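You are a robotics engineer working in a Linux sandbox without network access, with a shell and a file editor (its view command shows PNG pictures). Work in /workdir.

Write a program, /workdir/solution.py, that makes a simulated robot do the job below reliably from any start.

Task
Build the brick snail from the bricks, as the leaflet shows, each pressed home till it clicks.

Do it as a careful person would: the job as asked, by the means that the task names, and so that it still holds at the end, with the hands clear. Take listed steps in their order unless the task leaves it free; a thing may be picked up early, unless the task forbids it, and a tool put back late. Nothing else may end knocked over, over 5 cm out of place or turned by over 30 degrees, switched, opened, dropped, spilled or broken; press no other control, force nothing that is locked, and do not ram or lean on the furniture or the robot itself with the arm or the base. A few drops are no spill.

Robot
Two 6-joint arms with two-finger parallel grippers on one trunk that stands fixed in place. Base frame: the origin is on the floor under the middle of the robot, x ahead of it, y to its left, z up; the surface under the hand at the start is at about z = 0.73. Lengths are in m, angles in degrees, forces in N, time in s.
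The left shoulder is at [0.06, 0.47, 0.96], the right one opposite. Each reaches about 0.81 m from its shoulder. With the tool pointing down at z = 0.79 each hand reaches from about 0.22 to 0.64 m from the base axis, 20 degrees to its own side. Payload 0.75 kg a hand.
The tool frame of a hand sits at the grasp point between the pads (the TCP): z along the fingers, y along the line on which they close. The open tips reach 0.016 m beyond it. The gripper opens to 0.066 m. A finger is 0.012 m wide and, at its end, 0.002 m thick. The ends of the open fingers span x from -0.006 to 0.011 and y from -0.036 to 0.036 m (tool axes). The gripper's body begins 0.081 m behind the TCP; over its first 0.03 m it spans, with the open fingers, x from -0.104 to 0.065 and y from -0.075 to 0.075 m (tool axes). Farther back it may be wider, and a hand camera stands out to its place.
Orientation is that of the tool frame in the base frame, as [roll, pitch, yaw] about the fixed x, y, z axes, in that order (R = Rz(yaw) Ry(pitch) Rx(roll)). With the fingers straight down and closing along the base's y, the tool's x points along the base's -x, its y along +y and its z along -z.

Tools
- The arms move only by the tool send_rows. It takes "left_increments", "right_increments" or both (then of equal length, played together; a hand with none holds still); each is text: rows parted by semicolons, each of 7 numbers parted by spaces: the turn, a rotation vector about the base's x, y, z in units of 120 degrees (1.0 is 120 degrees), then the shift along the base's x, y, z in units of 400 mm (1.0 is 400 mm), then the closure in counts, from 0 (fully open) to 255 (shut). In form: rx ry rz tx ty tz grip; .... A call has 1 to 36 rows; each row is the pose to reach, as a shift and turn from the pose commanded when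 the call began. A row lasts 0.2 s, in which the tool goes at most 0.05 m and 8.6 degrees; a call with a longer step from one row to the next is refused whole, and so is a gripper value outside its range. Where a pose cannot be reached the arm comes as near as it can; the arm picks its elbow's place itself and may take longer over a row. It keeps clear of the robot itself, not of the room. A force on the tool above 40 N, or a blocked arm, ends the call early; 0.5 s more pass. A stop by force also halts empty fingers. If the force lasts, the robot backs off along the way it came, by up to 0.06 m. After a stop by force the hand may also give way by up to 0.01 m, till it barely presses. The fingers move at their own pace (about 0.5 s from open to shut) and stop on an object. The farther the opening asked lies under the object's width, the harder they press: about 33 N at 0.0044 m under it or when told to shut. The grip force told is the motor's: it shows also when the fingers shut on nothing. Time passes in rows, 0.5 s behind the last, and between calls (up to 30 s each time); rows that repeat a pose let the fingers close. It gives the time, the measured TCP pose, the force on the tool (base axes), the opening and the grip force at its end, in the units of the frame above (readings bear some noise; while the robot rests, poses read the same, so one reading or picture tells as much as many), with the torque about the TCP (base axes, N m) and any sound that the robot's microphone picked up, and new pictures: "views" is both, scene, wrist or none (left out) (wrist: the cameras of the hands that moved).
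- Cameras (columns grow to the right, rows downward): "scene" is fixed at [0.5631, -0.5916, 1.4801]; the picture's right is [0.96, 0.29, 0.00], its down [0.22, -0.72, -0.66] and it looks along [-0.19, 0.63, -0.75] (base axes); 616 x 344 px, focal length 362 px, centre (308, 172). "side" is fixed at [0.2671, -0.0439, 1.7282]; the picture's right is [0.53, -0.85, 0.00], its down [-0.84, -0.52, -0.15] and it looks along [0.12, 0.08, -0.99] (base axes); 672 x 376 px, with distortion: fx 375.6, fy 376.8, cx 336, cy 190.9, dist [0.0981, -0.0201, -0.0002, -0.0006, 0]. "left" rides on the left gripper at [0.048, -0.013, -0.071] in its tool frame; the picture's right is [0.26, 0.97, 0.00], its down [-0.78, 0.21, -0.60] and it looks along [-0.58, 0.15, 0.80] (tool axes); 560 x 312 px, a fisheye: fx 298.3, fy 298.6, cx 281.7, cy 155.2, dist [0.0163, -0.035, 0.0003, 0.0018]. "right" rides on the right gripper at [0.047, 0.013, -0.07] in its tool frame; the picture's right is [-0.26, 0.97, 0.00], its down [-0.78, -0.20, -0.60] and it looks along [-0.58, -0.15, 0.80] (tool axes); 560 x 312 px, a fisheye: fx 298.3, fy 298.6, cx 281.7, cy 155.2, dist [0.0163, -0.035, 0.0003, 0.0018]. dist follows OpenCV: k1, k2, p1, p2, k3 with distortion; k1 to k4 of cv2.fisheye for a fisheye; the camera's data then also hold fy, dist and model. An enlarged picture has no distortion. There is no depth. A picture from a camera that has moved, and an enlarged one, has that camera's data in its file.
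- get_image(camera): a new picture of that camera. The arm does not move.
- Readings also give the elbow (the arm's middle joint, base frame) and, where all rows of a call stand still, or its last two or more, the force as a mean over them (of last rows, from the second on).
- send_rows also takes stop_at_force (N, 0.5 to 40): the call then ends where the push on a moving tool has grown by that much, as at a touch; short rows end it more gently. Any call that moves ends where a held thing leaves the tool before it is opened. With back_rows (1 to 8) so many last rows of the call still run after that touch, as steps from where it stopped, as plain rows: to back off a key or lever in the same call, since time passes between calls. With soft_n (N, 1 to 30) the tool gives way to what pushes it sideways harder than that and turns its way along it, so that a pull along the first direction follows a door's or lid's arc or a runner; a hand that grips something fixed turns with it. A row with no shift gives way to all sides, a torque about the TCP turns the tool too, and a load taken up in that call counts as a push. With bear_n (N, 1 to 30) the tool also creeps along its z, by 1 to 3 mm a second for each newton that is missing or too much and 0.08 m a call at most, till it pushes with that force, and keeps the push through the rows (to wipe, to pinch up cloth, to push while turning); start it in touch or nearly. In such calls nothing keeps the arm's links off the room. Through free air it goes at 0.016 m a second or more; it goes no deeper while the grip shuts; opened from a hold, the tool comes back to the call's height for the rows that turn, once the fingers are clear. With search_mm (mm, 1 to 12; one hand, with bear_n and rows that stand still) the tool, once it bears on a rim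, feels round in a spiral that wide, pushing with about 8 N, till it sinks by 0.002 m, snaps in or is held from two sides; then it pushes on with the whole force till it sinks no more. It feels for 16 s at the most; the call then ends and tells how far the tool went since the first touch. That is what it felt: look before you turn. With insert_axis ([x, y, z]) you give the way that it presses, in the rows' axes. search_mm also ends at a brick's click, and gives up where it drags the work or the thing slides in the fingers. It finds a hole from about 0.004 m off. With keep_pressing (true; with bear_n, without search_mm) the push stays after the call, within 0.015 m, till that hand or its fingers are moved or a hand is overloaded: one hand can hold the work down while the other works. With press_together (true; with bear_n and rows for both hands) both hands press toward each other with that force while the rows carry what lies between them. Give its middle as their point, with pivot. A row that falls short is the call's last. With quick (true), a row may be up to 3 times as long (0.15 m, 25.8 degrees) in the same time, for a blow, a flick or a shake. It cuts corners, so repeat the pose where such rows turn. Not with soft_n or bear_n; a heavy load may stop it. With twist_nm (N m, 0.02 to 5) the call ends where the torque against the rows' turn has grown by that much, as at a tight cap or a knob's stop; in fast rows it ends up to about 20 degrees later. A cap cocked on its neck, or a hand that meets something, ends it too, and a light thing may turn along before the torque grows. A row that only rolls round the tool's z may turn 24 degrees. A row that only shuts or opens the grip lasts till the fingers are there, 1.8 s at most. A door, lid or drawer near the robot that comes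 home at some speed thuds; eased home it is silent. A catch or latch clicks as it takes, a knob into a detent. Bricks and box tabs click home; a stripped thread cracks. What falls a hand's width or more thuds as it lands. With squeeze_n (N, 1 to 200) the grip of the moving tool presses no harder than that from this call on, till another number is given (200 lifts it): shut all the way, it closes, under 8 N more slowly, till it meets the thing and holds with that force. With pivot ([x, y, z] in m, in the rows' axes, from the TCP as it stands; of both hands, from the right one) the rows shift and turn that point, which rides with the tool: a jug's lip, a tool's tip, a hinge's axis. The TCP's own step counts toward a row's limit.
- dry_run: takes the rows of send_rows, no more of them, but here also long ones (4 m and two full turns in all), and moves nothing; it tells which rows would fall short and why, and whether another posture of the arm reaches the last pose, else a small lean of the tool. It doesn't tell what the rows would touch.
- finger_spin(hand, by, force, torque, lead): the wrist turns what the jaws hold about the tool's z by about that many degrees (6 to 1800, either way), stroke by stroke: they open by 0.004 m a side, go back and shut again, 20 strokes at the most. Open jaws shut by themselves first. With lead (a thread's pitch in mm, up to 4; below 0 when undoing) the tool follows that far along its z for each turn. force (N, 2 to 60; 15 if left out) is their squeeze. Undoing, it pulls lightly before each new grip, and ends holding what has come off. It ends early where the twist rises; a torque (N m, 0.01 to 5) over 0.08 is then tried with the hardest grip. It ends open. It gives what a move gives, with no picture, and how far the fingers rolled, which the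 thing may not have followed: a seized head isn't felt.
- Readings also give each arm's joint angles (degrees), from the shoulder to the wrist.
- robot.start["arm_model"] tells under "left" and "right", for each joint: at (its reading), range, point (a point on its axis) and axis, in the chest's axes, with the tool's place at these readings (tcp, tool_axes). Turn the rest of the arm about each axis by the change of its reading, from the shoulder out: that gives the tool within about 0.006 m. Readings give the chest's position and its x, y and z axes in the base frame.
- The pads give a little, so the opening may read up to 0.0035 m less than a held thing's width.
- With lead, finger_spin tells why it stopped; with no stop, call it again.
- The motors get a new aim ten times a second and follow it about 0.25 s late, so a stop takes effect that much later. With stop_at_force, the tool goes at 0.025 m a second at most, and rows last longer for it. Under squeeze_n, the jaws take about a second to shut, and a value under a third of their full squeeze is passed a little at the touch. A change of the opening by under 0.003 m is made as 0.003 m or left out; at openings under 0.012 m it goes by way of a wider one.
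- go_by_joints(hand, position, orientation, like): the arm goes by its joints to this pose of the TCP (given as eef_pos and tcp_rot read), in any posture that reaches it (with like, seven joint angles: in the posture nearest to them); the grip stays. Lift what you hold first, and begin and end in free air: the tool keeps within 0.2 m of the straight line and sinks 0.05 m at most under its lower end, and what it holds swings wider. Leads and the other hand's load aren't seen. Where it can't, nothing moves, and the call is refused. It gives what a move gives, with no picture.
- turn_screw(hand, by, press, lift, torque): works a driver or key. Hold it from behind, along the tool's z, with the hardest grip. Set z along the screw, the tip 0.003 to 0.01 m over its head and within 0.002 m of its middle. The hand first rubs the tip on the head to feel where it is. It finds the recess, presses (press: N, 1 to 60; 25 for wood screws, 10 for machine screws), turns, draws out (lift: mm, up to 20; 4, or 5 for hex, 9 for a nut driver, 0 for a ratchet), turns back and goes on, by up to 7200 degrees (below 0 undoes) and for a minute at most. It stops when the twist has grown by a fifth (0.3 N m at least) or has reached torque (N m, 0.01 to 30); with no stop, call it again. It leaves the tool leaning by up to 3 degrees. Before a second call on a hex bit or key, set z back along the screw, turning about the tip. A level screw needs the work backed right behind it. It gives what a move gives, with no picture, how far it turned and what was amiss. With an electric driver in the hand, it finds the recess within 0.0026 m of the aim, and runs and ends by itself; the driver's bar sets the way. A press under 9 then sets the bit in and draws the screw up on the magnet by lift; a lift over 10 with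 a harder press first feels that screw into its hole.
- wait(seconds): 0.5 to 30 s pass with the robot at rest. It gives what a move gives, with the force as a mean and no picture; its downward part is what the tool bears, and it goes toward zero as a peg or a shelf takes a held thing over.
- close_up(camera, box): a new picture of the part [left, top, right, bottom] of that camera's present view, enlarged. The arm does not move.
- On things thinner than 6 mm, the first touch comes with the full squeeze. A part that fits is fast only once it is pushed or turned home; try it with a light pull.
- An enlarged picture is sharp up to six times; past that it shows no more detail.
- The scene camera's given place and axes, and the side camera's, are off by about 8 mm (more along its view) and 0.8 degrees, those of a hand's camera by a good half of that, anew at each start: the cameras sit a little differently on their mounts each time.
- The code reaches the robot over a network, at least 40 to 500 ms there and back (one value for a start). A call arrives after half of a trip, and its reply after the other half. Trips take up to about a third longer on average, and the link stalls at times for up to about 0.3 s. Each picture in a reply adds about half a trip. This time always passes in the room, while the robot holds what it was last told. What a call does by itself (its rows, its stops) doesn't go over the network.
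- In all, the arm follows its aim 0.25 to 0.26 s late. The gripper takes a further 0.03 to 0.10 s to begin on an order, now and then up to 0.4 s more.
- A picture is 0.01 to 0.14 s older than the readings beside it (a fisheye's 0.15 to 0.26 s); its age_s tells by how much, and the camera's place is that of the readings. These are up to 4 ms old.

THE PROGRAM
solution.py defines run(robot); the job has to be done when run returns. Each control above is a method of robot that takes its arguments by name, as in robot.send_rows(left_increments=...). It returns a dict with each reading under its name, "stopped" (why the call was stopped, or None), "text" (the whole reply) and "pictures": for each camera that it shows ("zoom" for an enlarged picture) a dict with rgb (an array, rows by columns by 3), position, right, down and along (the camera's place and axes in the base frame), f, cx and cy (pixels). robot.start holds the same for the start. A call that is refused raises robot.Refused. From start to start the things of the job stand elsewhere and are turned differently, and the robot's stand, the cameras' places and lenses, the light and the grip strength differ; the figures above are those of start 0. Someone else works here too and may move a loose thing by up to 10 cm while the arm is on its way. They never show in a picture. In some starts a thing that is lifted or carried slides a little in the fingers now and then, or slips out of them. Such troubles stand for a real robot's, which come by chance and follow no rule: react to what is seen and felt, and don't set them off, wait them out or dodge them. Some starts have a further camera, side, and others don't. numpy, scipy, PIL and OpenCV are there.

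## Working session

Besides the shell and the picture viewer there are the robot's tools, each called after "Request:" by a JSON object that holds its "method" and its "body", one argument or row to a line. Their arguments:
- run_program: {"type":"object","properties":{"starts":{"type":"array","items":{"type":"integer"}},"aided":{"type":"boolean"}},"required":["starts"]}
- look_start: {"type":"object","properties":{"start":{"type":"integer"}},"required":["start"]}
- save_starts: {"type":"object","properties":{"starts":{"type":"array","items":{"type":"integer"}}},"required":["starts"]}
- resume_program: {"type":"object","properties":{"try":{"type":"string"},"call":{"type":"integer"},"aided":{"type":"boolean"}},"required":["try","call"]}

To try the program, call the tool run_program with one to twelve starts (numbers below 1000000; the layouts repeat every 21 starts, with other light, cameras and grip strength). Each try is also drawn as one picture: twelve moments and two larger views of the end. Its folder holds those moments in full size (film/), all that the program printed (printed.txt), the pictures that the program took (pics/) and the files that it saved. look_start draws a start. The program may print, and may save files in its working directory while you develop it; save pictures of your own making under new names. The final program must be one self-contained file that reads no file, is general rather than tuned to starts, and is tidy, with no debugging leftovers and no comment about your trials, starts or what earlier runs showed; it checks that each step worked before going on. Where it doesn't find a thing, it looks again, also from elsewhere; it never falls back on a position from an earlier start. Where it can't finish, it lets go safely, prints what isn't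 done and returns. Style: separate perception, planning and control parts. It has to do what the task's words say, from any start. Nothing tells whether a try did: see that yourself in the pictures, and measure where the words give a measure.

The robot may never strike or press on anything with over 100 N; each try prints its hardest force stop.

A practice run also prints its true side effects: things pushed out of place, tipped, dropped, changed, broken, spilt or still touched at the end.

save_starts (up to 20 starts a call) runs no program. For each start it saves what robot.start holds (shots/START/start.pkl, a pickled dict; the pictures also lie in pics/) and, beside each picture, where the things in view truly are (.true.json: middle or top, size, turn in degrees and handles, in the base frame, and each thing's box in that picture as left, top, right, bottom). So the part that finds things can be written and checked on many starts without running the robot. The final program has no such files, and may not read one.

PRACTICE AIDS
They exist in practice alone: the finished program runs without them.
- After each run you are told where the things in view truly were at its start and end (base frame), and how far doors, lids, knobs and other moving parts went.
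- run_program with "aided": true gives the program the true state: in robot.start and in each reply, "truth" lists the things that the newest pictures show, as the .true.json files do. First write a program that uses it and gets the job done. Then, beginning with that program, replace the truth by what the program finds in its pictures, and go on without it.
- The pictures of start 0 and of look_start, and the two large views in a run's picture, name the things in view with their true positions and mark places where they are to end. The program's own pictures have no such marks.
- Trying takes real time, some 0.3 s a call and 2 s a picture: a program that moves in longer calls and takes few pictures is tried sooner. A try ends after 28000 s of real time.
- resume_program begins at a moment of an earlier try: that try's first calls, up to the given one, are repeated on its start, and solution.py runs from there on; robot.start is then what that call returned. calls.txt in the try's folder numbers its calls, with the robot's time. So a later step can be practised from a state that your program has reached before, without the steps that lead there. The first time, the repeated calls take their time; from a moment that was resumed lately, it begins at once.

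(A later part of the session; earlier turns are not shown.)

```bash
cd /workdir && cat src/i_hand.py
```

```text
# ======================================================================================
# Control: taking, carrying and setting bricks.
# ======================================================================================

HOVER, RESTING, HOME = 6.5 * MM, 4.2 * MM, 2.2 * MM
HARDEST_PUSH = 32
UNMOVED = covariance(8 * MM, 0.3 * MM, 0.05 * DEG, 1.5 * DEG)
LEVEL = covariance(10 * MM, 0.5 * MM, 0.1 * DEG, 5 * DEG)
ANYHOW = covariance(10 * MM, 5 * MM, 6 * DEG, 8 * DEG)


class Hand(Arm):
    """An arm at work on the layout.

    `load` is the piece in its fingers, `held` that piece's pose in the tool, `rest` the way it is to be set down.
    """

    def __init__(self, robot, side, layout):
        super().__init__(robot, side)
        self.layout = layout
        self.load = self.held = self.held_score = self.rest = None
        self.has_bearings = False
        outward = np.sign(self.chain.shoulder[1])
        self.ready = flat_pose(0.3, 0.42 * outward, 0.98, 0) @ DOWN
        self.parked = self._post(70 * DEG * outward, 0.22, 0.98)
        bearings = np.array([10, -15, -40, -62]) * DEG * outward
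        self.lookouts = [self._post(bearing, span, 1.0)
                         for span, fan in ((0.25, bearings), (0.52, bearings[::-1])) for bearing in fan]

    def _post(self, bearing, span, height):
        return flat_pose(*self.chain.shoulder[:2], height, bearing) @ shift(span) @ DOWN

    def travel(self, goal, pace=1.0):
        """Goes up, across and down to the goal, no higher than the things on the way call for."""
        points = hand_points(self.opening)
        if self.load:
            points = np.r_[points, apply(self.held, self.load.kind.corners)]
        start = self.tool
        height = passing_height(self.chain, self.layout, start, goal, points)
        way = [raised(frame, height - frame[2, 3]) for frame in (start, goal) if height > frame[2, 3]]
        self.go(*way, goal, pace=pace)
        self.check_load()

    @property
    def empty(self):
        return self.opening < 8 * MM

    def check_load(self):
        if self.load and self.empty:
            raise Setback(f"the {self.load} is not in the hand")

    def stand_by(self):
        if self.miss(self.ready) > 0.03:
            self.go(raised(self.tool, max(0.87 - self.tool[2, 3], 0)), self.ready)

    def park(self):
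        if self.miss(self.parked) > 0.03:
            self.stand_by()
            self.go(self.parked)

    def sight(self, view, bodies, guess, radius, screens=(), unsure=LEVEL):
        """Fits a group within `radius` of the guess. Returns the fit if it is good enough."""
        kind, fits = bodies[0][0], []
        turnable = radius > 10 * MM and (kind.symmetry or toppled(guess))
        yaws = np.arange(-2, 3) * min(5 * DEG, 2 * MM / kind.half[0]) if turnable else [0]
        for rise, view.glare in ((0, 0), (0, GLARE), (6 * MM, GLARE), (-6 * MM, GLARE)):
            middle = raised(guess, rise)
            search = Search(view, apply(middle, UP * (kind.height + 2 * MM)), radius, norm(kind.half) + 25 * MM, GRAIN)
            tries = [search.best(bodies, nudged(middle, np.r_[0, 0, 0, UP * yaw]), screens) for yaw in yaws]
            fit = self.measure(view, bodies, max(tries, key=lambda found: found[0])[1], unsure, 3 * MM, screens)
            fit = self.measure(view, bodies, view.frame @ fit.pose, unsure, 1 * MM, screens)
            if kind is PLATE and radius > PITCH / 2:
                counted = count_studs(view, bodies, fit.pose, guess, screens)
                fit = self.measure(view, bodies, view.frame @ counted, unsure, 1 * MM, screens)
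            log('    sight', kind.form, kind.columns, 'rise', rise, '%.2f %.2f n%d' % (fit.score, fit.stud_score, fit.count), fmt(difference(view.frame @ fit.pose, guess))) #D
            if fit.count > 30 and fit.score > GOOD_FIT:
                return fit
            if fit.count > 30 and fit.score > FAIR_FIT and (fit.stud_score > 0.6 or toppled(guess)):
                fits.append(fit)
        fits or save(draw(view, bodies, fit.pose), 'lost') #D
        return max(fits, key=lambda fit: fit.score, default=None)

    def locate(self, piece, radius):
        """Looks for a piece and notes where it is, with what lies next to it. Returns the view and its pose in that."""
        view = self.look()
        if piece.astray and piece.kind is not PLATE:
            return self.locate_stray(view, piece, radius)
        bodies = self.layout.model() if piece.kind is PLATE else piece.kind.alone
        fit = self.sight(view, bodies, piece.pose, radius)
        if not fit:
            self.layout.doubted.append(piece.pose)
            raise Setback(f"the {piece} is not where it was seen")
        save(draw(view, bodies, fit.pose), 'locate') #D
        self.learn(view, fit, piece.pose, UNMOVED)
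        found = levelled(view.frame @ fit.pose, piece.pose[2, 3])
        moved = found[:3, 3] - piece.pose[:3, 3]
        piece.pose = found
        for other in self.layout.loose:
            if other is not piece and apart(other.pose, found) < norm(other.kind.half) + norm(piece.kind.half) + 30 * MM:
                other.pose = shift(*moved) @ other.pose
        return view, fit.pose

    def locate_stray(self, view, piece, radius):
        kind, flat = piece.kind, piece.on_the_table
        plate = inverse(view.frame) @ self.layout.plate.pose if flat else self.see_model(view)
        screens = [(shape, plate @ at) for shape, at in self.layout.model()]
        fit = self.sight(view, kind.alone, piece.pose, radius, screens, LEVEL if flat else ANYHOW)
        if not fit:
            self.layout.lose(piece, piece.pose)
            raise Setback(f"the {piece} does not lie as it was seen")
        save(draw(view, kind.alone, fit.pose), 'stray') #D
        if flat:
            self.learn(view, fit, piece.pose, UNMOVED)
        found = view.frame @ fit.pose
        piece.pose = kind.settled(found) if flat else raised(found, max(TABLE - apply(found, kind.outline)[:, 2].min(), 0))
        return view, fit.pose

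    def see_model(self, view):
        """The plate's pose in a view, as seen if enough of it shows and else as reckoned."""
        model, plate = self.layout.model(), self.layout.plate
        shows = len(edges_in_sight(view, model, inverse(view.frame) @ plate.pose).point) > 400
        fit = shows and self.sight(view, model, plate.pose, 20 * MM)
        if fit:
            self.learn(view, fit, plate.pose, UNMOVED)
            plate.pose = view.frame @ fit.pose
        return inverse(view.frame) @ plate.pose

    def look_for(self, piece, spot, viewpoint):
        """Looks round a spot for a brick like this one that is not among the known ones; see find_stray."""
        self.grip(FULL_OPENING)
        self.travel(viewpoint)
        view = self.look()
        plate, view.glare = self.see_model(view), 0
        dump_view(self, view, piece, spot, plate) #D
        for other in self.layout.loose:
            view.block(apply(inverse(view.frame) @ other.pose, other.kind.outline), grow=8)
        found = find_stray(view, piece, spot, self.layout.model(), plate)
        f = found[1]; log('  SEEK', piece, spot, '%.0f' % found[0], None if f is None else (f[:3, 3], f[2, :3])); save(draw(view, piece.kind.alone, np.eye(4) if f is None else inverse(view.frame) @ f), 'seek') #D
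        return found

    def take_bearings(self):
        """Finds the camera's place on the hand and a first correction of the joints, over a brick."""
        self.stand_by()
        self.grip(FULL_OPENING)
        views = [self.look()]
        piece = min((piece for piece in self.layout.loose if piece.kind is not ROUND and not piece.astray),
                    default=self.layout.plate, key=lambda piece: abs(apart(piece.pose, shift(*self.chain.shoulder)) - 0.42))
        outward = (piece.pose[:3, 3] - self.chain.shoulder)[:2]
        spot = self.chain.shoulder[:2] + unit(outward) * min(norm(outward), 0.55)
        for yaw in (25, -25, 0):
            self.travel(flat_pose(*spot, TABLE + 0.1, np.arctan2(*outward[::-1]) + yaw * DEG) @ DOWN)
            views.append(self.look())
        self.mount, score = fit_mount(views, self.mount, self.opening)
        log('  mount', score, self.mount[:3, 3]) #D
        self.locate(piece, 35 * MM)
        self.has_bearings = True

    def take(self, piece, grasp):
        """Brings the open fingers round a piece by sight and shuts them on it.

        Returns False if, seen from near by, the piece is out of reach for this grasp.
        """
        self.grip(grasp.opening)
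        self.travel(raised(piece.pose @ grasp.tool, 55 * MM))
        self.layout.foiled.append(piece.pose @ grasp.tool)
        self.locate(piece, 28 * MM)
        if not within_reach(self.chain, piece.pose @ grasp.tool):
            log('  BEYOND', (self.chain.solve(piece.pose @ grasp.tool) - self.chain.bias) / DEG) #D
            return False
        self.go(raised(piece.pose @ grasp.tool, 24 * MM), pace=0.6)
        self.locate(piece, 6 * MM)
        if not self.dip(piece.pose @ grasp.tool, 17 * MM):
            raise Setback(f"the fingers do not get down to the {piece}")
        seen = inverse(self.tool) @ piece.pose
        self.grip(0)
        log('    shut', self.opening, self.squeeze) #D
        self.load, self.held, self.held_score, self.rest = piece, between_the_pads(seen, piece.kind), 0.66, grasp.rest
        self.check_load()
        return True

    def pick_up(self, piece, grasp):
        if not self.take(piece, grasp):
            return False
        self.layout.loose.remove(piece)
        self.go(raised(self.tool, 28 * MM), pace=0.5)
        self.check_load()
        self.see_load(self.look())
        self.layout.foiled.pop()
        return True

    def see_load(self, view):
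        """Finds how the brick lies in the fingers; it may have slid."""
        fit = fit_held(view, self.load.kind, self.mount, self.held, self.held_score - 0.08)
        log('    held %.2f n%d' % (fit.score, fit.count), fmt(difference(self.mount @ fit.pose, self.held))) #D
        if fit.score < (0.36 if norm(difference(self.mount @ fit.pose, self.held)[:3]) < 1.5 * MM else 0.5):
            save(draw(view, self.load.kind.alone, fit.pose), 'badheld') #D
            raise Setback(f"the {self.load} does not lie right in the hand")
        self.held, self.held_score = self.mount @ fit.pose, fit.score

    def let_go(self):
        """Opens a little, so as not to touch anything else, and draws the fingers out upward."""
        margin = 4.5 * MM if self.load.kind is PLATE else 9 * MM
        self.grip(self.opening + margin)
        self.load = None
        self.go(raised(self.tool, 30 * MM), pace=0.5)

    def put_down(self, target):
        """Sets the brick on the table and lets go once the table carries it."""
        piece = self.load
        self.travel(raised(target, 30 * MM) @ inverse(self.held))
        with suppress(Setback):
            self.see_load(self.look())
        for depth in (3 * MM, 6 * MM, 10 * MM):
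            goal = raised(target, -depth) @ inverse(self.held)
            self.go(goal, pace=0.3, into_touch=True)
            if self.tool[2, 3] > goal[2, 3] + 1.8 * MM:
                break
        self.check_load()
        piece.pose = piece.kind.settled(self.tool @ self.held)
        self.layout.loose = self.layout.without(piece).loose + [piece]
        self.let_go()

    def slide_plate(self, goal):
        """Pinches the plate by its studs and slides it over the table."""
        plate = self.layout.plate
        grasp = next((grasp for grasp in grasps(self.chain, self.layout, plate)
                      if within_reach(self.chain, goal @ grasp.tool)
                      and abs(self.chain.solve(goal @ grasp.tool) - self.chain.solve(plate.pose @ grasp.tool))[5] < np.pi), None)
        if not grasp:
            raise Setback("the plate cannot be taken hold of")
        log('  plate grasp', grasp.cost, fmt(difference(grasp.tool, DOWN))) #D
        if not self.take(plate, grasp):
            return
        self.go(raised(goal, 1 * MM) @ inverse(self.held), pace=0.3, into_touch=True)
        self.go(raised(goal, -1 * MM) @ inverse(self.held), into_touch=True)
        plate.pose = levelled(self.tool @ self.held)
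        self.let_go()
        self.locate(plate, 20 * MM)
        self.layout.foiled.pop()

    def drag(self, piece, touch, move):
        """Rests the shut fingers lightly on a brick and draws it over the table."""
        self.grip(40 * MM)
        self.travel(raised(piece.pose @ touch, 45 * MM))
        self.layout.foiled.append(piece.pose @ touch)
        self.locate(piece, 28 * MM)
        self.grip(0)
        self.settle(raised(piece.pose @ touch, 12 * MM), 2 * MM)
        pressed = raised(piece.pose @ touch, -3 * MM)
        self.go(pressed, pace=0.3, into_touch=True)
        self.go(shift(*move) @ pressed, pace=0.2, into_touch=True)
        self.go(raised(self.tool, 30 * MM), pace=0.5)

    def see_site(self, *radii, stuck_at=None):
        """Finds the held brick and the plate in one picture. Returns whether the plate hangs on the brick."""
        self.check_load()
        view, plate, model = self.look(), self.layout.plate, self.layout.model()
        self.see_load(view)
        brick = inverse(self.mount) @ self.held
        screens = [(self.load.kind, brick)]
        if stuck_at is not None and hangs_on(view, model, brick, stuck_at, screens):
            return True
        fits = (self.sight(view, model, plate.pose, radius, screens) for radius in radii)
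        fit = next(filter(None, fits), None)
        if not fit:
            raise Setback("the plate is not where it was seen")
        save(draw(view, self.load.kind.alone, brick, draw(view, model, fit.pose, screens=screens), (255, 0, 255)), 'site') #D
        self.learn(view, fit, plate.pose, UNMOVED)
        plate.pose = view.frame @ fit.pose
        return False

    def offset(self, target):
        log('    REL', fmt(difference(inverse(self.layout.plate.pose) @ self.tool @ self.held, target))) #D
        return offset_from(self.layout.plate.pose @ target, self.tool @ self.held, self.load.kind)

    def find_studs(self, place, target):
        """Sets the held brick down again and again, until it sinks onto its studs."""
        layout = self.layout
        away = layout.plate.pose[:3, :3] @ open_side(layout, place)

        def tool_at(height):
            return layout.plate.pose @ raised(target, height) @ inverse(self.held)

        self.travel(raised(self.run_up(tool_at(HOVER), away), 27 * MM))
        self.see_site(28 * MM)
        touched = None
        for attempt in range(30):
            if self.popped:
                raise Setback("a brick of the model has come loose")
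            self.go(*[] if touched is None else [raised(touched, 7 * MM)], self.run_up(tool_at(HOVER), away), pace=0.4)
            if self.see_site(6 * MM, 28 * MM, stuck_at=None if touched is None else target):
                log('  HANGS') #D
                self.go(touched, pace=0.3, into_touch=True)
                return self.press_held()
            self.swoop(tool_at(HOVER), tool_at(2.2 * MM), tool_at(RESTING), max(0.6 - 0.1 * attempt, 0.35))
            sideways, height = self.offset(target)
            if "click" in self.sounds or ((sideways < 1.3 * MM or height < 3 * MM) and self.sinks(target)):
                log('  SET', place, 'attempts', attempt + 1, self.sounds) #D
                return None
            touched = self.tool
        raise Setback(f"the {self.load} does not find its studs")

    def sinks(self, target):
        """Leans on the brick where it has landed. Returns whether its studs have taken it in."""
        if self.load.kind is ROUND:
            return self.ease_in()
        self.push(min(1.1 * self.squeeze, 24))
        if "click" not in self.sounds:
            self.see_site(6 * MM, 28 * MM)
        if "click" in self.sounds or sum(self.offset(target)) > 3.5 * MM:
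            self.push(0)
            return "click" in self.sounds
        self.press_held()
        if "click" not in self.sounds:
            self.see_site(6 * MM, 28 * MM)
        return "click" in self.sounds or self.offset(target)[1] < HOME

    def press_held(self):
        if self.load.kind is ROUND:
            self.ease_in()
        else:
            self.press(min(1.2 * self.squeeze, HARDEST_PUSH))

    def ease_in(self):
        """Presses a round brick harder step by step, as long as it gives. Returns whether it did.

        It stands on the overhang, which bears little: so the push leans toward the neck.
        """
        heights = []
        for force in np.arange(2, 12, 1.2):
            self.push(force, self.layout.plate.pose[:3, :3] @ (-0.2, 0, -1))
            heights.append(self.tool[2, 3])
            stuck = len(heights) > 3 and heights[-4] - heights[-1] < 0.6 * MM
            if self.sounds or stuck or heights[0] - heights[-1] > 7 * MM:
                break
        self.push(0)
        return "click" in self.sounds or heights[0] - heights[-1] > 1.2 * MM

    def press(self, most):
        """Presses harder step by step until something is heard."""
        floor = self.tool[2, 3] - 9 * MM
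        for force in np.arange(min(most, 20), most + 1, 3):
            if not self.sounds and norm(self.force) < 34 and self.tool[2, 3] > floor:
                self.push(force)
        self.push(0)

    def set_brick(self, place):
        """Sets the held brick on its studs and presses it."""
        targets = seatings(self.chain, self.layout, place, inverse(self.held))
        if not targets:
            raise Setback(f"the {self.load} cannot be set as it is held")
        self.sounds = ""
        self.find_studs(place, targets[0][1])
        self.push(0)

    def go_over(self, place):
        """Goes above a built brick. Returns the tool's pose, in the plate's frame, for pressing on its studs."""
        plate = self.layout.plate
        holds = [shift(*pressing_spot(place)) @ twin @ shift(z=FINGER_TIP) @ DOWN
                 for twin in (ROUND if place.kind is ROUND else FOUR).twins()]
        hold = min(holds, key=lambda hold: norm(self.chain.solve(plate.pose @ hold) - self.joints))
        self.travel(raised(plate.pose @ hold, 30 * MM))
        return hold

    def press_from_above(self, place):
        """Presses on a brick's studs with the finger ends. Returns whether something clicked."""
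        plate = self.layout.plate
        self.grip(0 if place.kind is ROUND else PITCH - 2 * MM)
        hold = self.go_over(place)
        self.locate(plate, 12 * MM)
        self.settle(raised(plate.pose @ hold, 9 * MM), 1.8 * MM)
        self.sounds = ""
        self.go(raised(plate.pose @ hold, -1 * MM), pace=0.2, into_touch=True)
        if place.kind is ROUND:
            self.ease_in()
        else:
            self.press(HARDEST_PUSH)
        self.go(raised(self.tool, 30 * MM), pace=0.5)
        return "click" in self.sounds

    def inspect(self, place):
        """How far a built brick stands above its place; infinitely far if it is not seen there."""
        self.grip(FULL_OPENING)
        if self.miss(raised(self.layout.plate.pose @ place.pose, 60 * MM)) > 20 * MM:
            self.go_over(place)
        view, plate = self.locate(self.layout.plate, 12 * MM)
        return misfit(view, self.layout.model(), plate, place)
```

```bash
cd /workdir && cat src/h_arm.py src/f_kinematics.py; cat dev/dbg.py dev/e_drop.py dev/e_noside.py dev/t_stray.py dev/lg.sh
```

```text
# ======================================================================================
# Control: one arm, its gripper and its camera.
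# ======================================================================================

STIFFNESS = np.array([43.0, 265.0, 190.0, 10.0, 37.0, 10.4])
BIAS_SPREAD = np.array([1.5, 1.5, 1.5, 2.5, 2.5, 2.5]) * DEG
HAND_VIEW = [80, 0, 480, 222]


class Setback(Exception):
    """A step did not work out, and the table has to be looked over again."""


class Give:
    """How far soft joints trail their aims: by their sag, by the play that friction leaves, and by a local trim."""

    def __init__(self, chain):
        self.chain, self.trim = chain, np.zeros(6)
        self.terms = np.tile([0.0, 1.0], (6, 1))
        self.doubt = np.tile(np.diag([0.25 * DEG, 0.5]) ** 2, (6, 1, 1))

    def _usual(self, q):
        reach = norm((self.chain.links(q)[1] - self.chain.shoulder)[:2])
        return DEG * np.array([[0, -0.05 - 2.75 * reach, -0.31, 0, 0, 0],
                               [0.12, 0.15 + 1.4 * reach, 0.12 + 0.7 * reach, 0.1, 0.16, 0.1]])

    def sag(self, q):
        return self._usual(q)[0] + self.terms[:, 0] + self.trim

    def play(self, q):
        return self._usual(q)[1] * np.clip(self.terms[:, 1], 0.4, 2.2)

    def learn(self, aim, q, travel):
        """Takes in where the joints came to rest after they have moved by `travel` through free air."""
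        if self.chain.stretch(self.chain.forward(q)) > SEAT_REACH:
            return
        sag, play = self._usual(q)
        for k in np.flatnonzero((np.abs(travel) > 0.5 * DEG) & (np.abs(travel) < 15 * DEG)):
            row, doubt = np.array([1, np.sign(travel[k]) * play[k]]), self.doubt[k]
            gain = doubt @ row / (row @ doubt @ row + (0.25 * DEG) ** 2)
            self.terms[k] += gain * np.clip(aim[k] - q[k] - sag[k] - row @ self.terms[k], -0.8 * DEG, 0.8 * DEG)
            self.doubt[k] = doubt - np.outer(gain, row @ doubt) + np.diag([0.02 * DEG, 0.02]) ** 2

    def correct(self, shortfall, gain):
        trim = self.trim + gain * shortfall
        self.trim = trim * min(1, 0.7 * DEG / (np.abs(trim).max() + 1e-9))


class Arm:
    """`tool` is where the hand truly is, as far as known: the reading, corrected by the chain's bias.

    `aim` is what the soft joints were last told. Rows only add to it, so after a stop it is merely a guess.
    """

    def __init__(self, robot, side):
        self.robot, self.side = robot, side
        start = robot.start
        chest = pose(np.array(start["chest axes"]).T, start["chest position"])
        self.chain = Chain(start["arm_model"][side], chest)
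        self.doubt = np.diag(BIAS_SPREAD ** 2)
        self.give = Give(self.chain)
        self.closure, self.sounds, self.popped = 0, "", False
        self._note(start)
        self.aim, self.aim_is_guess = self.joints + self.give.sag(self.joints), True
        self.looked_from = self.joints
        self.mount = inverse(self.chain.forward(self.joints)) @ View(start["pictures"][side]).frame

    def _note(self, reply):
        self.reply = reply #D
        axes = Rotation.from_euler("xyz", reply[self.side + "_tcp_rot"], degrees=True).as_matrix()
        self.joints = self.chain.solve(pose(axes, reply[self.side + "_eef_pos"]))
        self.opening = reply[self.side + "_gripper_width"]
        self.squeeze = reply[self.side + "_grip_force"]
        self.force = reply.get(self.side + "_mean force", reply[self.side + "_ft_force"])
        self.moment = reply[self.side + "_moment"]

    def _call(self, control, **arguments):
        """Uses one of the robot's controls and notes what was heard meanwhile."""
        try:
            reply = control(**arguments)
        except self.robot.Refused as refusal:
            raise Setback(f"a call was refused: {refusal}") from None
        lines = reply.get("text", "").splitlines()
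        heard = "".join(line for line in lines if line.startswith("heard"))
        self.sounds, self.popped = self.sounds + heard, self.popped or "pop" in heard
        [log('      SOUND', line) for line in lines if line.startswith("heard")] #D
        return reply

    @property
    def tool(self):
        return self.chain.forward(self.joints + self.chain.bias)

    def _joints_for(self, frame):
        return self.chain.solve(frame, self.joints + self.chain.bias) - self.chain.bias

    def _send(self, aims):
        """Plays joint aims as rows and rests on the last. Returns why the call was stopped, if it was."""
        rows = []
        for aim in aims:
            rows += self.chain.steps(rows[-1] if rows else self.aim, aim)
        rows += rows[-1:] * 2
        while rows:
            part, rows = rows[:36], rows[36:]
            steps = [difference(self.chain.forward(q), self.chain.forward(self.aim)) for q in part]
            numbers = [" ".join(f"{v:.6f}" for v in np.r_[s[3:] / (120 * DEG), s[:3] / 0.4]) for s in steps]
            text = ";".join(f"{row} {self.closure}" for row in numbers)
            reply = self._call(self.robot.send_rows, **{self.side + "_increments": text}, views="none")
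            self._note(reply)
            self.aim = part[-1]
            [log('      TEXT', line) for line in reply['text'].splitlines() if ':' not in line[:24] and not line.startswith('heard') and 'joints allow' not in line] #D
            if reply["stopped"] or "out of reach" in reply["text"]:
                log('      STOPPED', reply["stopped"], self.force, (self.aim - self.joints) / DEG, (self._felt_aim() - self.joints) / DEG) #D
                self.aim, self.aim_is_guess = self._felt_aim(), True
                return reply["stopped"] or "it cannot reach that far"
        return None

    def _felt_aim(self):
        """The aim that the joints are pulled toward, reckoned from the force that the stiff ones read."""
        stretch = -np.r_[self.force, self.moment] @ self.chain.jacobian(self.joints) / STIFFNESS
        return self.joints + self.give.sag(self.joints) + stretch * (0, 1, 1, 0, 1, 0)

    def _confirm_aim(self):
        """Tells the robot the aim outright. The tool has to be in free air."""
        frame, like = self.chain.forward(self.aim), np.zeros(7)
        like[self.chain.used] = self.aim / DEG
        angles = Rotation.from_matrix(frame[:3, :3]).as_euler("xyz", degrees=True)
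        with suppress(Setback):
            self._note(self._call(self.robot.go_by_joints, hand=self.side, position=frame[:3, 3].tolist(),
                                  orientation=angles.tolist(), like=like.tolist()))
            self.aim_is_guess = False
        log('      confirm', self.aim_is_guess, (self.aim - self.joints) / DEG) #D

    def _line(self, start, end, pace):
        """Joint aims that take the TCP along a straight line, easing in and out."""
        a, b = self.chain.forward(start), self.chain.forward(end)
        effort = max(norm(b[:3, 3] - a[:3, 3]) / 0.045, np.abs(end - start).max() / (12 * DEG),
                     norm(difference(b, a)[3:]) / (8 * DEG), 1e-6)
        count = int(np.ceil(1.3 * effort / pace))
        shares = np.arange(1, count + 1) / count
        aims = []
        for share in 0.5 * (shares + 0.5 - 0.5 * np.cos(np.pi * shares)):
            q = start + share * (end - start)
            aims.append(self.chain.solve(pose(self.chain.forward(q)[:3, :3], (a + share * (b - a))[:3, 3]), q))
        return aims

    def go(self, *goals, pace=1.0, into_touch=False):
        """Moves the tool through these poses, leading each joint by its sag and its play."""
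        if apart(goals[-1], self.tool) > 0.05:
            self.give.trim = np.zeros(6)
        aims, last, at = [], self.aim, self.joints
        for goal in goals:
            q = self._joints_for(goal)
            lead = np.where(np.abs(q - at) > 0.3 * self.give.play(q), np.sign(q - at), 0)
            taut = at + self.give.sag(at) + lead * self.give.play(at)
            aims += self._line(last, taut, 1.0) + self._line(taut, q + self.give.sag(q) + lead * self.give.play(q), pace)
            last, at, travel = aims[-1], q, q - at
        stopped = self._send(aims)
        if stopped:
            raise Setback(f"the {self.side} arm was stopped: {stopped}")
        if self.aim_is_guess:
            if not into_touch and norm(self.chain.jacobian(at)[:3] @ travel) > 20 * MM:
                self._confirm_aim()
        elif not into_touch and norm(self.chain.jacobian(at)[:3] @ travel) < 45 * MM:
            self.give.learn(self.aim, self.joints, travel)
        log('      go', fmt(difference(self.tool, goals[-1])), 't %.0f' % self.reply['time'], 'w', self.opening, self.force, 'sync', (self._felt_aim() - self.aim)[[1, 2, 4]] / DEG) #D

    def settle(self, goal, tolerance):
        """Brings the tool to a pose in free air. If the joints fall short, it comes again from a run-up."""
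        self.go(goal, pace=0.6)
        for tries in range(4):
            if self.miss(goal) < tolerance:
                return
            if tries:
                self.give.correct(self._joints_for(goal) - self.joints, 0.6)
            self.go(self.run_up(goal, unit(self.chain.shoulder - goal[:3, 3])), pace=0.6)
            self.go(goal, pace=0.4)

    def dip(self, goal, height):
        """Comes straight down to a pose from this height above it. Returns whether it got there."""
        for _ in range(4):
            self.settle(raised(goal, height), 1.8 * MM)
            self.go(goal, pace=0.4, into_touch=True)
            miss = difference(goal, self.tool)
            if abs(miss[2]) < 2.2 * MM and norm(miss[:2]) < 3.5 * MM:
                return True
            if abs(miss[2]) < 5 * MM:
                self.give.correct(self._joints_for(raised(self.tool, miss[2])) - self.joints, 0.6)
        return False

    def miss(self, goal):
        return norm(difference(goal, self.tool)[:3])

    def run_up(self, frame, away):
        """A pose a little above `frame` and toward `away`, from which every joint has to move to reach it."""
        q = self.chain.solve(frame)
        outward = unit((frame[:3, 3] - self.chain.shoulder) * (1, 1, 0))
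        back = self.chain.solve(shift(*np.copysign(5 * MM, outward @ away) * outward + 7 * MM * UP) @ frame)
        sides = np.where(away @ self.chain.jacobian(q)[:3] < 0, -1, 1)
        return self.chain.forward(back + np.array([0.3 * sides[0], 0, 0, 0.45 * sides[3], 0, 0.5]) * DEG)

    def swoop(self, over, goal, touch, gain):
        """Goes from a run-up to `over` and straight down toward `goal`; learns from where it lands.

        The tool is expected to be held up at the pose `touch` or under it.
        """
        middle, end = self._joints_for(over), self._joints_for(goal)
        lead = np.sign(middle - self.joints)
        lead[[1, 4]] = np.sign(end - middle)[[1, 4]]
        path = np.r_[np.linspace(self.joints, middle, 4), np.linspace(middle, end, 4)[1:]]
        if self._send(path + self.give.sag(end) + lead * self.give.play(end)):
            raise Setback("the arm was stopped on its way down")
        wanted = raised(touch, min(self.tool[2, 3] - touch[2, 3], 0))
        self.give.correct(self._joints_for(wanted) - self.joints, gain)

    def push(self, force, way=-UP):
        """Leans on what the tool touches, by loading each joint's spring in proportion."""
        torque = force * way @ self.chain.jacobian(self.joints + self.chain.bias)[:3]
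        lead = self.give.play(self.joints) * np.clip(torque / 0.3, -1, 1)
        goal = self.joints + self.give.sag(self.joints) + torque / STIFFNESS + lead
        count = 2 + int(np.abs(goal - self.aim).max() / (0.6 * DEG))
        self._send(np.linspace(self.aim, goal, count)[1:])
        log('      push', force, self.force, 'sync', (self._felt_aim() - self.aim)[[1, 2, 4]] / DEG, 'xyz', self.tool[:3, 3] / MM, 'w', self.opening) #D

    def grip(self, opening):
        self.closure = int(np.clip(round(255 * (1 - opening / FULL_OPENING)), 0, 255))
        self._send([self.aim])

    def look(self):
        view = View(self._call(self.robot.close_up, camera=self.side, box=HAND_VIEW)["pictures"]["zoom"])
        view.frame = self.tool @ self.mount
        block_fingers(view, self.mount, self.opening)
        moved = min(norm(self.joints - self.looked_from), 1)
        self.doubt = self.doubt + np.eye(6) * ((0.03 * DEG) ** 2 + (0.6 * DEG) ** 2 * moved)
        self.looked_from = self.joints
        return view

    def _sensitivity(self, place):
        """How a thing that is seen at this place moves with the bias of each joint."""
        jacobian = self.chain.jacobian(self.joints + self.chain.bias)
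        jacobian[:3] += np.cross(jacobian[3:].T, place - self.tool[:3, 3]).T
        return jacobian

    def measure(self, view, bodies, guess, unsure, slack, screens=()):
        """Fits a group that is near `guess`, with the covariance `unsure`, both in the base frame."""
        jacobian = self._sensitivity(guess[:3, 3])
        axes = np.kron(np.eye(2), view.frame[:3, :3])
        stiffness = axes.T @ np.linalg.inv(jacobian @ self.doubt @ jacobian.T + unsure) @ axes
        seen = inverse(view.frame) @ guess
        return refine(view, bodies, seen, slack, (seen, stiffness), screens)

    def learn(self, view, fit, known, unsure):
        """Corrects the bias by a fit of something whose pose is `known` with the covariance `unsure`."""
        seen = view.frame @ fit.pose
        jacobian = self._sensitivity(seen[:3, 3])
        axes = np.kron(np.eye(2), view.frame[:3, :3])
        blur = axes @ np.linalg.inv(fit.information + np.eye(6)) @ axes.T
        blur += covariance(0.2 * MM, 0.2 * MM, 0.1 * DEG, 0.1 * DEG)
        gain = self.doubt @ jacobian.T @ np.linalg.inv(jacobian @ self.doubt @ jacobian.T + unsure + blur)
        self.chain.bias = self.chain.bias + gain @ difference(known, seen)
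        self.doubt = self.doubt - gain @ jacobian @ self.doubt
        view.frame = self.tool @ self.mount


# ======================================================================================
# Planning: the arm's kinematics.
# ======================================================================================

class Chain:
    """One arm: waist, shoulder, elbow and a wrist of three axes that meet in a point.

    `bias` is what has to be added to the joints' readings to give their true angles, as far as known.
    """

    def __init__(self, model, chest):
        used = [k for k, axis in enumerate(model["axis"]) if norm(axis) > 0.5]
        self.used, self.bias = used, np.zeros(6)
        self.limits = np.array(model["range"])[used] * DEG
        points = apply(chest, np.array(model["point"])[used])
        self.shoulder = points[1]
        self.hand = np.sign(model["axis"][0][2])
        self.upper = norm(points[2] - points[1])
        self.fore = norm(points[4] - points[2])
        self.tool = norm(apply(chest, model["tcp"]) - points[4])
        upper = points[2] - points[1]
        self.crook = np.arctan2(norm(upper[:2]), upper[2]) - model["at"][1] * DEG

    def links(self, q):
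        """The elbow's place, the wrist's place and the tool's pose."""
        plane = turn(UP * self.hand * q[0])
        elbow = self.shoulder + self.upper * plane @ (np.sin(q[1] + self.crook), 0, np.cos(q[1] + self.crook))
        fore = plane @ turn((0, q[1] + q[2], 0))
        wrist = elbow + self.fore * fore[:, 2]
        axes = fore @ turn(UP * self.hand * q[3]) @ turn((0, q[4], 0)) @ turn(UP * self.hand * q[5])
        return elbow, wrist, pose(axes, wrist + self.tool * axes[:, 2])

    def forward(self, q):
        return self.links(q)[2]

    def stretch(self, frame):
        """How far the wrist is from the shoulder when the tool is at `frame`."""
        return norm(frame[:3, 3] - self.tool * frame[:3, 2] - self.shoulder)

    def solve(self, frame, near=None):
        """The joint angles for a tool pose, elbow up. Out of reach, the arm is stretched toward it.

        The last joint is not sent the long way round from `near` for a pose just past its end.
        """
        reach = frame[:3, 3] - self.tool * frame[:3, 2] - self.shoulder
        span = norm(reach)
        bearing = np.arctan2(reach[1], reach[0])
        inner, bend = np.arccos(np.clip([
            (self.upper ** 2 + span ** 2 - self.fore ** 2) / (2 * self.upper * span),
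            (span ** 2 - self.upper ** 2 - self.fore ** 2) / (2 * self.upper * self.fore)], -1, 1))
        lean = np.arctan2(norm(reach[:2]), reach[2]) - inner
        rest = (turn(UP * bearing) @ turn((0, lean + bend, 0))).T @ frame[:3, :3]
        q = np.array([self.hand * bearing, lean - self.crook, bend + self.crook,
                      self.hand * np.arctan2(rest[1, 2], rest[0, 2]), np.arccos(np.clip(rest[2, 2], -1, 1)),
                      self.hand * np.arctan2(rest[2, 1], -rest[2, 0])])
        if near is not None and abs(wrap(q[5] - near[5])) < 25 * DEG:
            q[5] = near[5] + wrap(q[5] - near[5])
        return q

    def steps(self, start, end):
        """Joint angles from `start` to `end`, kept inside their limits, each no more than a row from the last."""
        end = np.clip(end, self.limits[:, 0] + DEG, self.limits[:, 1] - DEG)
        step = difference(self.forward(end), self.forward(start))
        if norm(step[:3]) < 0.048 and norm(step[3:]) < 8.3 * DEG and np.abs(end - start).max() < 20 * DEG:
            return [end]
        middle = (start + end) / 2
        return self.steps(start, middle) + self.steps(middle, end)

    def jacobian(self, q):
        here = self.forward(q)
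        return np.array([difference(self.forward(q + 1e-4 * step), here) / 1e-4 for step in np.eye(6)]).T


import pickle, builtins, time
np.set_printoptions(precision=3,suppress=True,linewidth=220)
LOG=open('log.txt','w')
def log(*a): builtins.print(*a,file=LOG,flush=True)
def fmt(d): return '[%6.1f %6.1f %6.1f |%5.1f %5.1f %5.1f]'%(*(d[:3]/MM),*(d[3:]/DEG))
def draw(view,bodies,frame,img=None,col=(0,255,255),screens=()):
    if img is None: img=np.ascontiguousarray(view.rgb[...,::-1]).copy()
    e=edges_in_sight(view,bodies,frame,screens)
    for p in view.project(apply(frame,e.point)):
        cv2.circle(img,tuple(np.rint(p*16).astype(int)),10,col,-1,cv2.LINE_AA,4)
    return img
N=[0]
def save(img,tag):
    N[0]+=1;cv2.imwrite('v%03d_%s.jpg'%(N[0],tag),img);log('      pic',N[0],tag)
def draw_top(top,F):
    img=np.ascontiguousarray(top.rgb[...,::-1]).copy()
    for f in F: draw(top,f.kind.alone,inverse(top.frame)@f.pose,img)
    save(img,'top')
def draw_plan(job): log('  LOOSE',[(str(p),np.round(p.pose[:2,3],3).tolist()) for p in job.layout.loose],job.layout.plate.pose[:2,3],yaw_of(job.layout.plate.pose)/DEG,[(b.pose[:2,3],b.half) for b in job.layout.ground.blocks],'litter',[(p.spot[:2],p.tint) for p in job.layout.ground.litter])
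def checkpoint(job):
    r=job.robot;state=dict(builder=job.chains.index(job.builder) if job.builder else None,
        hands=[{k:v for k,v in h.__dict__.items() if k in('doubt','aim_is_guess','closure','aim','looked_from','mount','has_bearings')} for h in job.hands],gives=[(h.give.terms,h.give.doubt,h.chain.bias) for h in job.hands],
        plate=job.layout.plate.pose,loose=[(p.colour,KINDS_.index(p.kind),p.pose) for p in job.layout.loose],built=[LEAFLET.index(b) for b in job.layout.built],cams=job.fixed_cameras,
        blocks=[tuple(b) for b in job.layout.ground.blocks],ground={k:(v.astype(np.float16) if v.dtype!=bool else v) for k,v in job.layout.ground.__dict__.items() if k not in('grid','blocks','litter')})
    t=max(h.reply['time'] for h in job.hands);pickle.dump(state,open('ck_%06.1f.pkl'%t,'wb'));log('  checkpoint',t)
KINDS_=[TWO,THREE,FOUR,SLOPE,ROUND,PLATE]
def restore(robot,path):
    now=robot.start
    class R:
        start=pickle.load(open('/workdir/shots/0/start.pkl','rb'))
    job=Job(R);job.robot=robot;state=pickle.load(open(path,'rb'));job.fixed_cameras=state['cams']
    for k,(h,d) in enumerate(zip(job.hands,state['hands'])):
        h.__dict__.update(d);h.robot=robot;h._note(now);h.give.terms,h.give.doubt,h.chain.bias=state['gives'][k]
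    job.builder=None if state['builder'] is None else job.chains[state['builder']]
    L=job.layout;L.plate=Piece('green',PLATE,state['plate']);L.built=[LEAFLET[k] for k in state['built']]
    L.loose=[Piece(c,KINDS_[k],p) for c,k,p in state['loose']];G=L.ground=Ground.__new__(Ground)
    G.__dict__.update({k:(v.astype(np.float32) if v.dtype!=bool else v) for k,v in state['ground'].items()})
    G.grid=np.stack(np.broadcast_arrays(np.arange(AREA_NEAR,AREA_FAR,G.CELL)[:,None],np.arange(-AREA_SIDE,AREA_SIDE,G.CELL),TABLE),-1)
    G.blocks=[Column(*b) for b in state.get('blocks',[])];G.litter=[];job.clicked=set(L.built);job.home=set(L.built)
    return job
def dump_view(hand,view,piece,spot,plate):
    L=hand.layout
    pickle.dump(dict(rgb=view.rgb,f=view.focal,centre=view.centre,frame=view.frame,blocked=view.blocked,piece=(piece.colour,KINDS_.index(piece.kind)),spot=spot,plate=plate,
        built=[LEAFLET.index(b) for b in L.built],loose=[(p.colour,KINDS_.index(p.kind),p.pose) for p in L.loose]),open('sv_%03d.pkl'%(N[0]+1),'wb'))

_travel=Hand.travel;_run=run;_call0=Arm._call;DROP={};TRUTH=[None];P_DROP=0.75
def _call(self,control,**a):
    r=_call0(self,control,**a)
    if r.get('truth'): TRUTH[0]=r['truth']
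    return r
Arm._call=_call
def travel(self,goal,pace=1.0):
    n=len(self.layout.built)
    if self.load and self.load.kind is not PLATE and n not in DROP and RNG.random()<0.6:
        DROP[n]=1
        if RNG.random()<P_DROP:
            f=RNG.choice([RNG.uniform(0,1),RNG.uniform(.8,1),1]);a=self.tool
            h=passing_height(self.chain,self.layout,a,goal,np.r_[hand_points(self.opening),apply(self.held,self.load.kind.corners)])
            q=self.chain.solve(a)*(1-f)+f*self.chain.solve(goal);m=pose(self.chain.forward(q)[:3,:3],(a*(1-f)+goal*f)[:3,3]+np.r_[RNG.normal(0,.003,2),0])
            m=raised(m,max(h-m[2,3],0));_travel(self,m,pace)
            log('DROPPED',self.load,'f %.2f'%f,(self.tool@self.held)[:3,3])
            self.grip(self.opening+14*MM);self.grip(0)
            raise Setback('dropped')
    _travel(self,goal,pace)
Hand.travel=travel
_dump=dump_view
def dump_view(hand,view,piece,spot,plate):
    _dump(hand,view,piece,spot,plate)
    if TRUTH[0]:
        t=[x for x in TRUTH[0] if piece.colour in x['name']];pickle.dump(TRUTH[0],open('st_%03d.pkl'%(N[0]+1),'wb'))
        log('  TRUE',[(x['name'],x['centre'],x.get('tilt'),x.get('yaw')) for x in t if norm(np.array(x['centre'][:2])-spot[:2])<.15])
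def run(robot):
    global RNG
    RNG=np.random.default_rng(int(robot.start['left_eef_pos'][0]*1e4)+int(robot.start['pictures']['scene']['rgb'].sum()))
    _run(robot)

_run=run
def run(robot):
    robot.start["pictures"].pop("side",None)
    log('cameras',list(robot.start["pictures"]))
    _run(robot)
exec(open('/workdir/dev/lib.py').read())
def load_sv(path):
    d=pickle.load(open(path,'rb'));F=d['frame']
    v=View(dict(rgb=d['rgb'],f=d['f'],cx=d['centre'][0]+.5,cy=d['centre'][1]+.5,right=F[:3,0],down=F[:3,1],along=F[:3,2],position=F[:3,3]));v.blocked=d['blocked'].copy()
    d['piece']=Piece(d['piece'][0],KINDS[d['piece'][1]],None);d['model']=PLATE.alone+[(LEAFLET[k].kind,LEAFLET[k].pose) for k in d['built']]
    d['loose']=[Piece(c,KINDS[k],p) for c,k,p in d['loose']]
    for o in d['loose']: v.block(apply(inverse(v.frame)@o.pose,o.kind.outline),grow=8)
    t=path.replace('sv_','st_');T=pickle.load(open(t,'rb')) if os.path.exists(t) else []
    d['true']=[x for x in T if d['piece'].colour in x['name'] and kind_of(x['name']) is d['piece'].kind and norm(np.array(x['centre'][:2])-d['spot'][:2])<.15 and not(x['tilt']<2 and min(abs(x['centre'][2]-z) for z in(.748,.767,.7865,.806))<.0012)]
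    return v,d
def one(path):
    v,d=load_sv(path);find_stray.all.clear();t0=time.time()
    _,f=find_stray(v,d['piece'],d['spot'],d['model'],d['plate']);k=d['piece'].kind
    A=sorted(find_stray.all,key=lambda a:-a[0]);U=[]
    for a in A:
        p=v.frame@a[1].pose
        if not any(norm(p[2,:3]-(v.frame@u[1].pose)[2,:3])<.3 and norm(apply(p,k.outline).mean(0)-apply(v.frame@u[1].pose,k.outline).mean(0))<.008 for u in U): U.append(a)
    s='%s %s T%s -> %s | '%(path[14:].replace('start','').replace('.pkl',''),d['piece'],[(x['tilt'],x['centre'][2]) for x in d['true']],None if f is None else '%d z%.3f'%(tilt_of(f)/DEG,apply(f,k.outline)[:,2].min()))
    s+=' ; '.join('w%.0f s%.2f n%d t%d c%.1f'%(a[0],a[1].score,a[1].count,tilt_of(v.frame@a[1].pose)/DEG,a[2]) for a in U[:3])
    img=draw(v,d['model'],d['plate'],col=(255,255,0))
    if f is not None: img=draw(v,k.alone,inverse(v.frame)@f,img,(255,0,255))
    img[v.blocked>0]//=2
    cv2.imwrite('/tmp/sv/'+path[14:].replace('/','_').replace('.pkl','.jpg'),img)
    return s+' %.0fs'%(time.time()-t0)
if __name__=='__main__':
    os.makedirs('/tmp/sv',exist_ok=True)
    from multiprocessing import Pool
    P=[p for a in sys.argv[1:] for p in sorted(glob.glob('/workdir/runs/'+a))]
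    with Pool(2) as pool:
        for s in pool.imap(one,P): print(s,flush=True)
#!/bin/bash
# lg.sh run_folder [from-pattern] : compact log
grep -v "joints allow\|TRUTH\|checkpoint" /workdir/runs/$1/log.txt | sed 's/  */ /g' | cut -c1-${W:-150}
```

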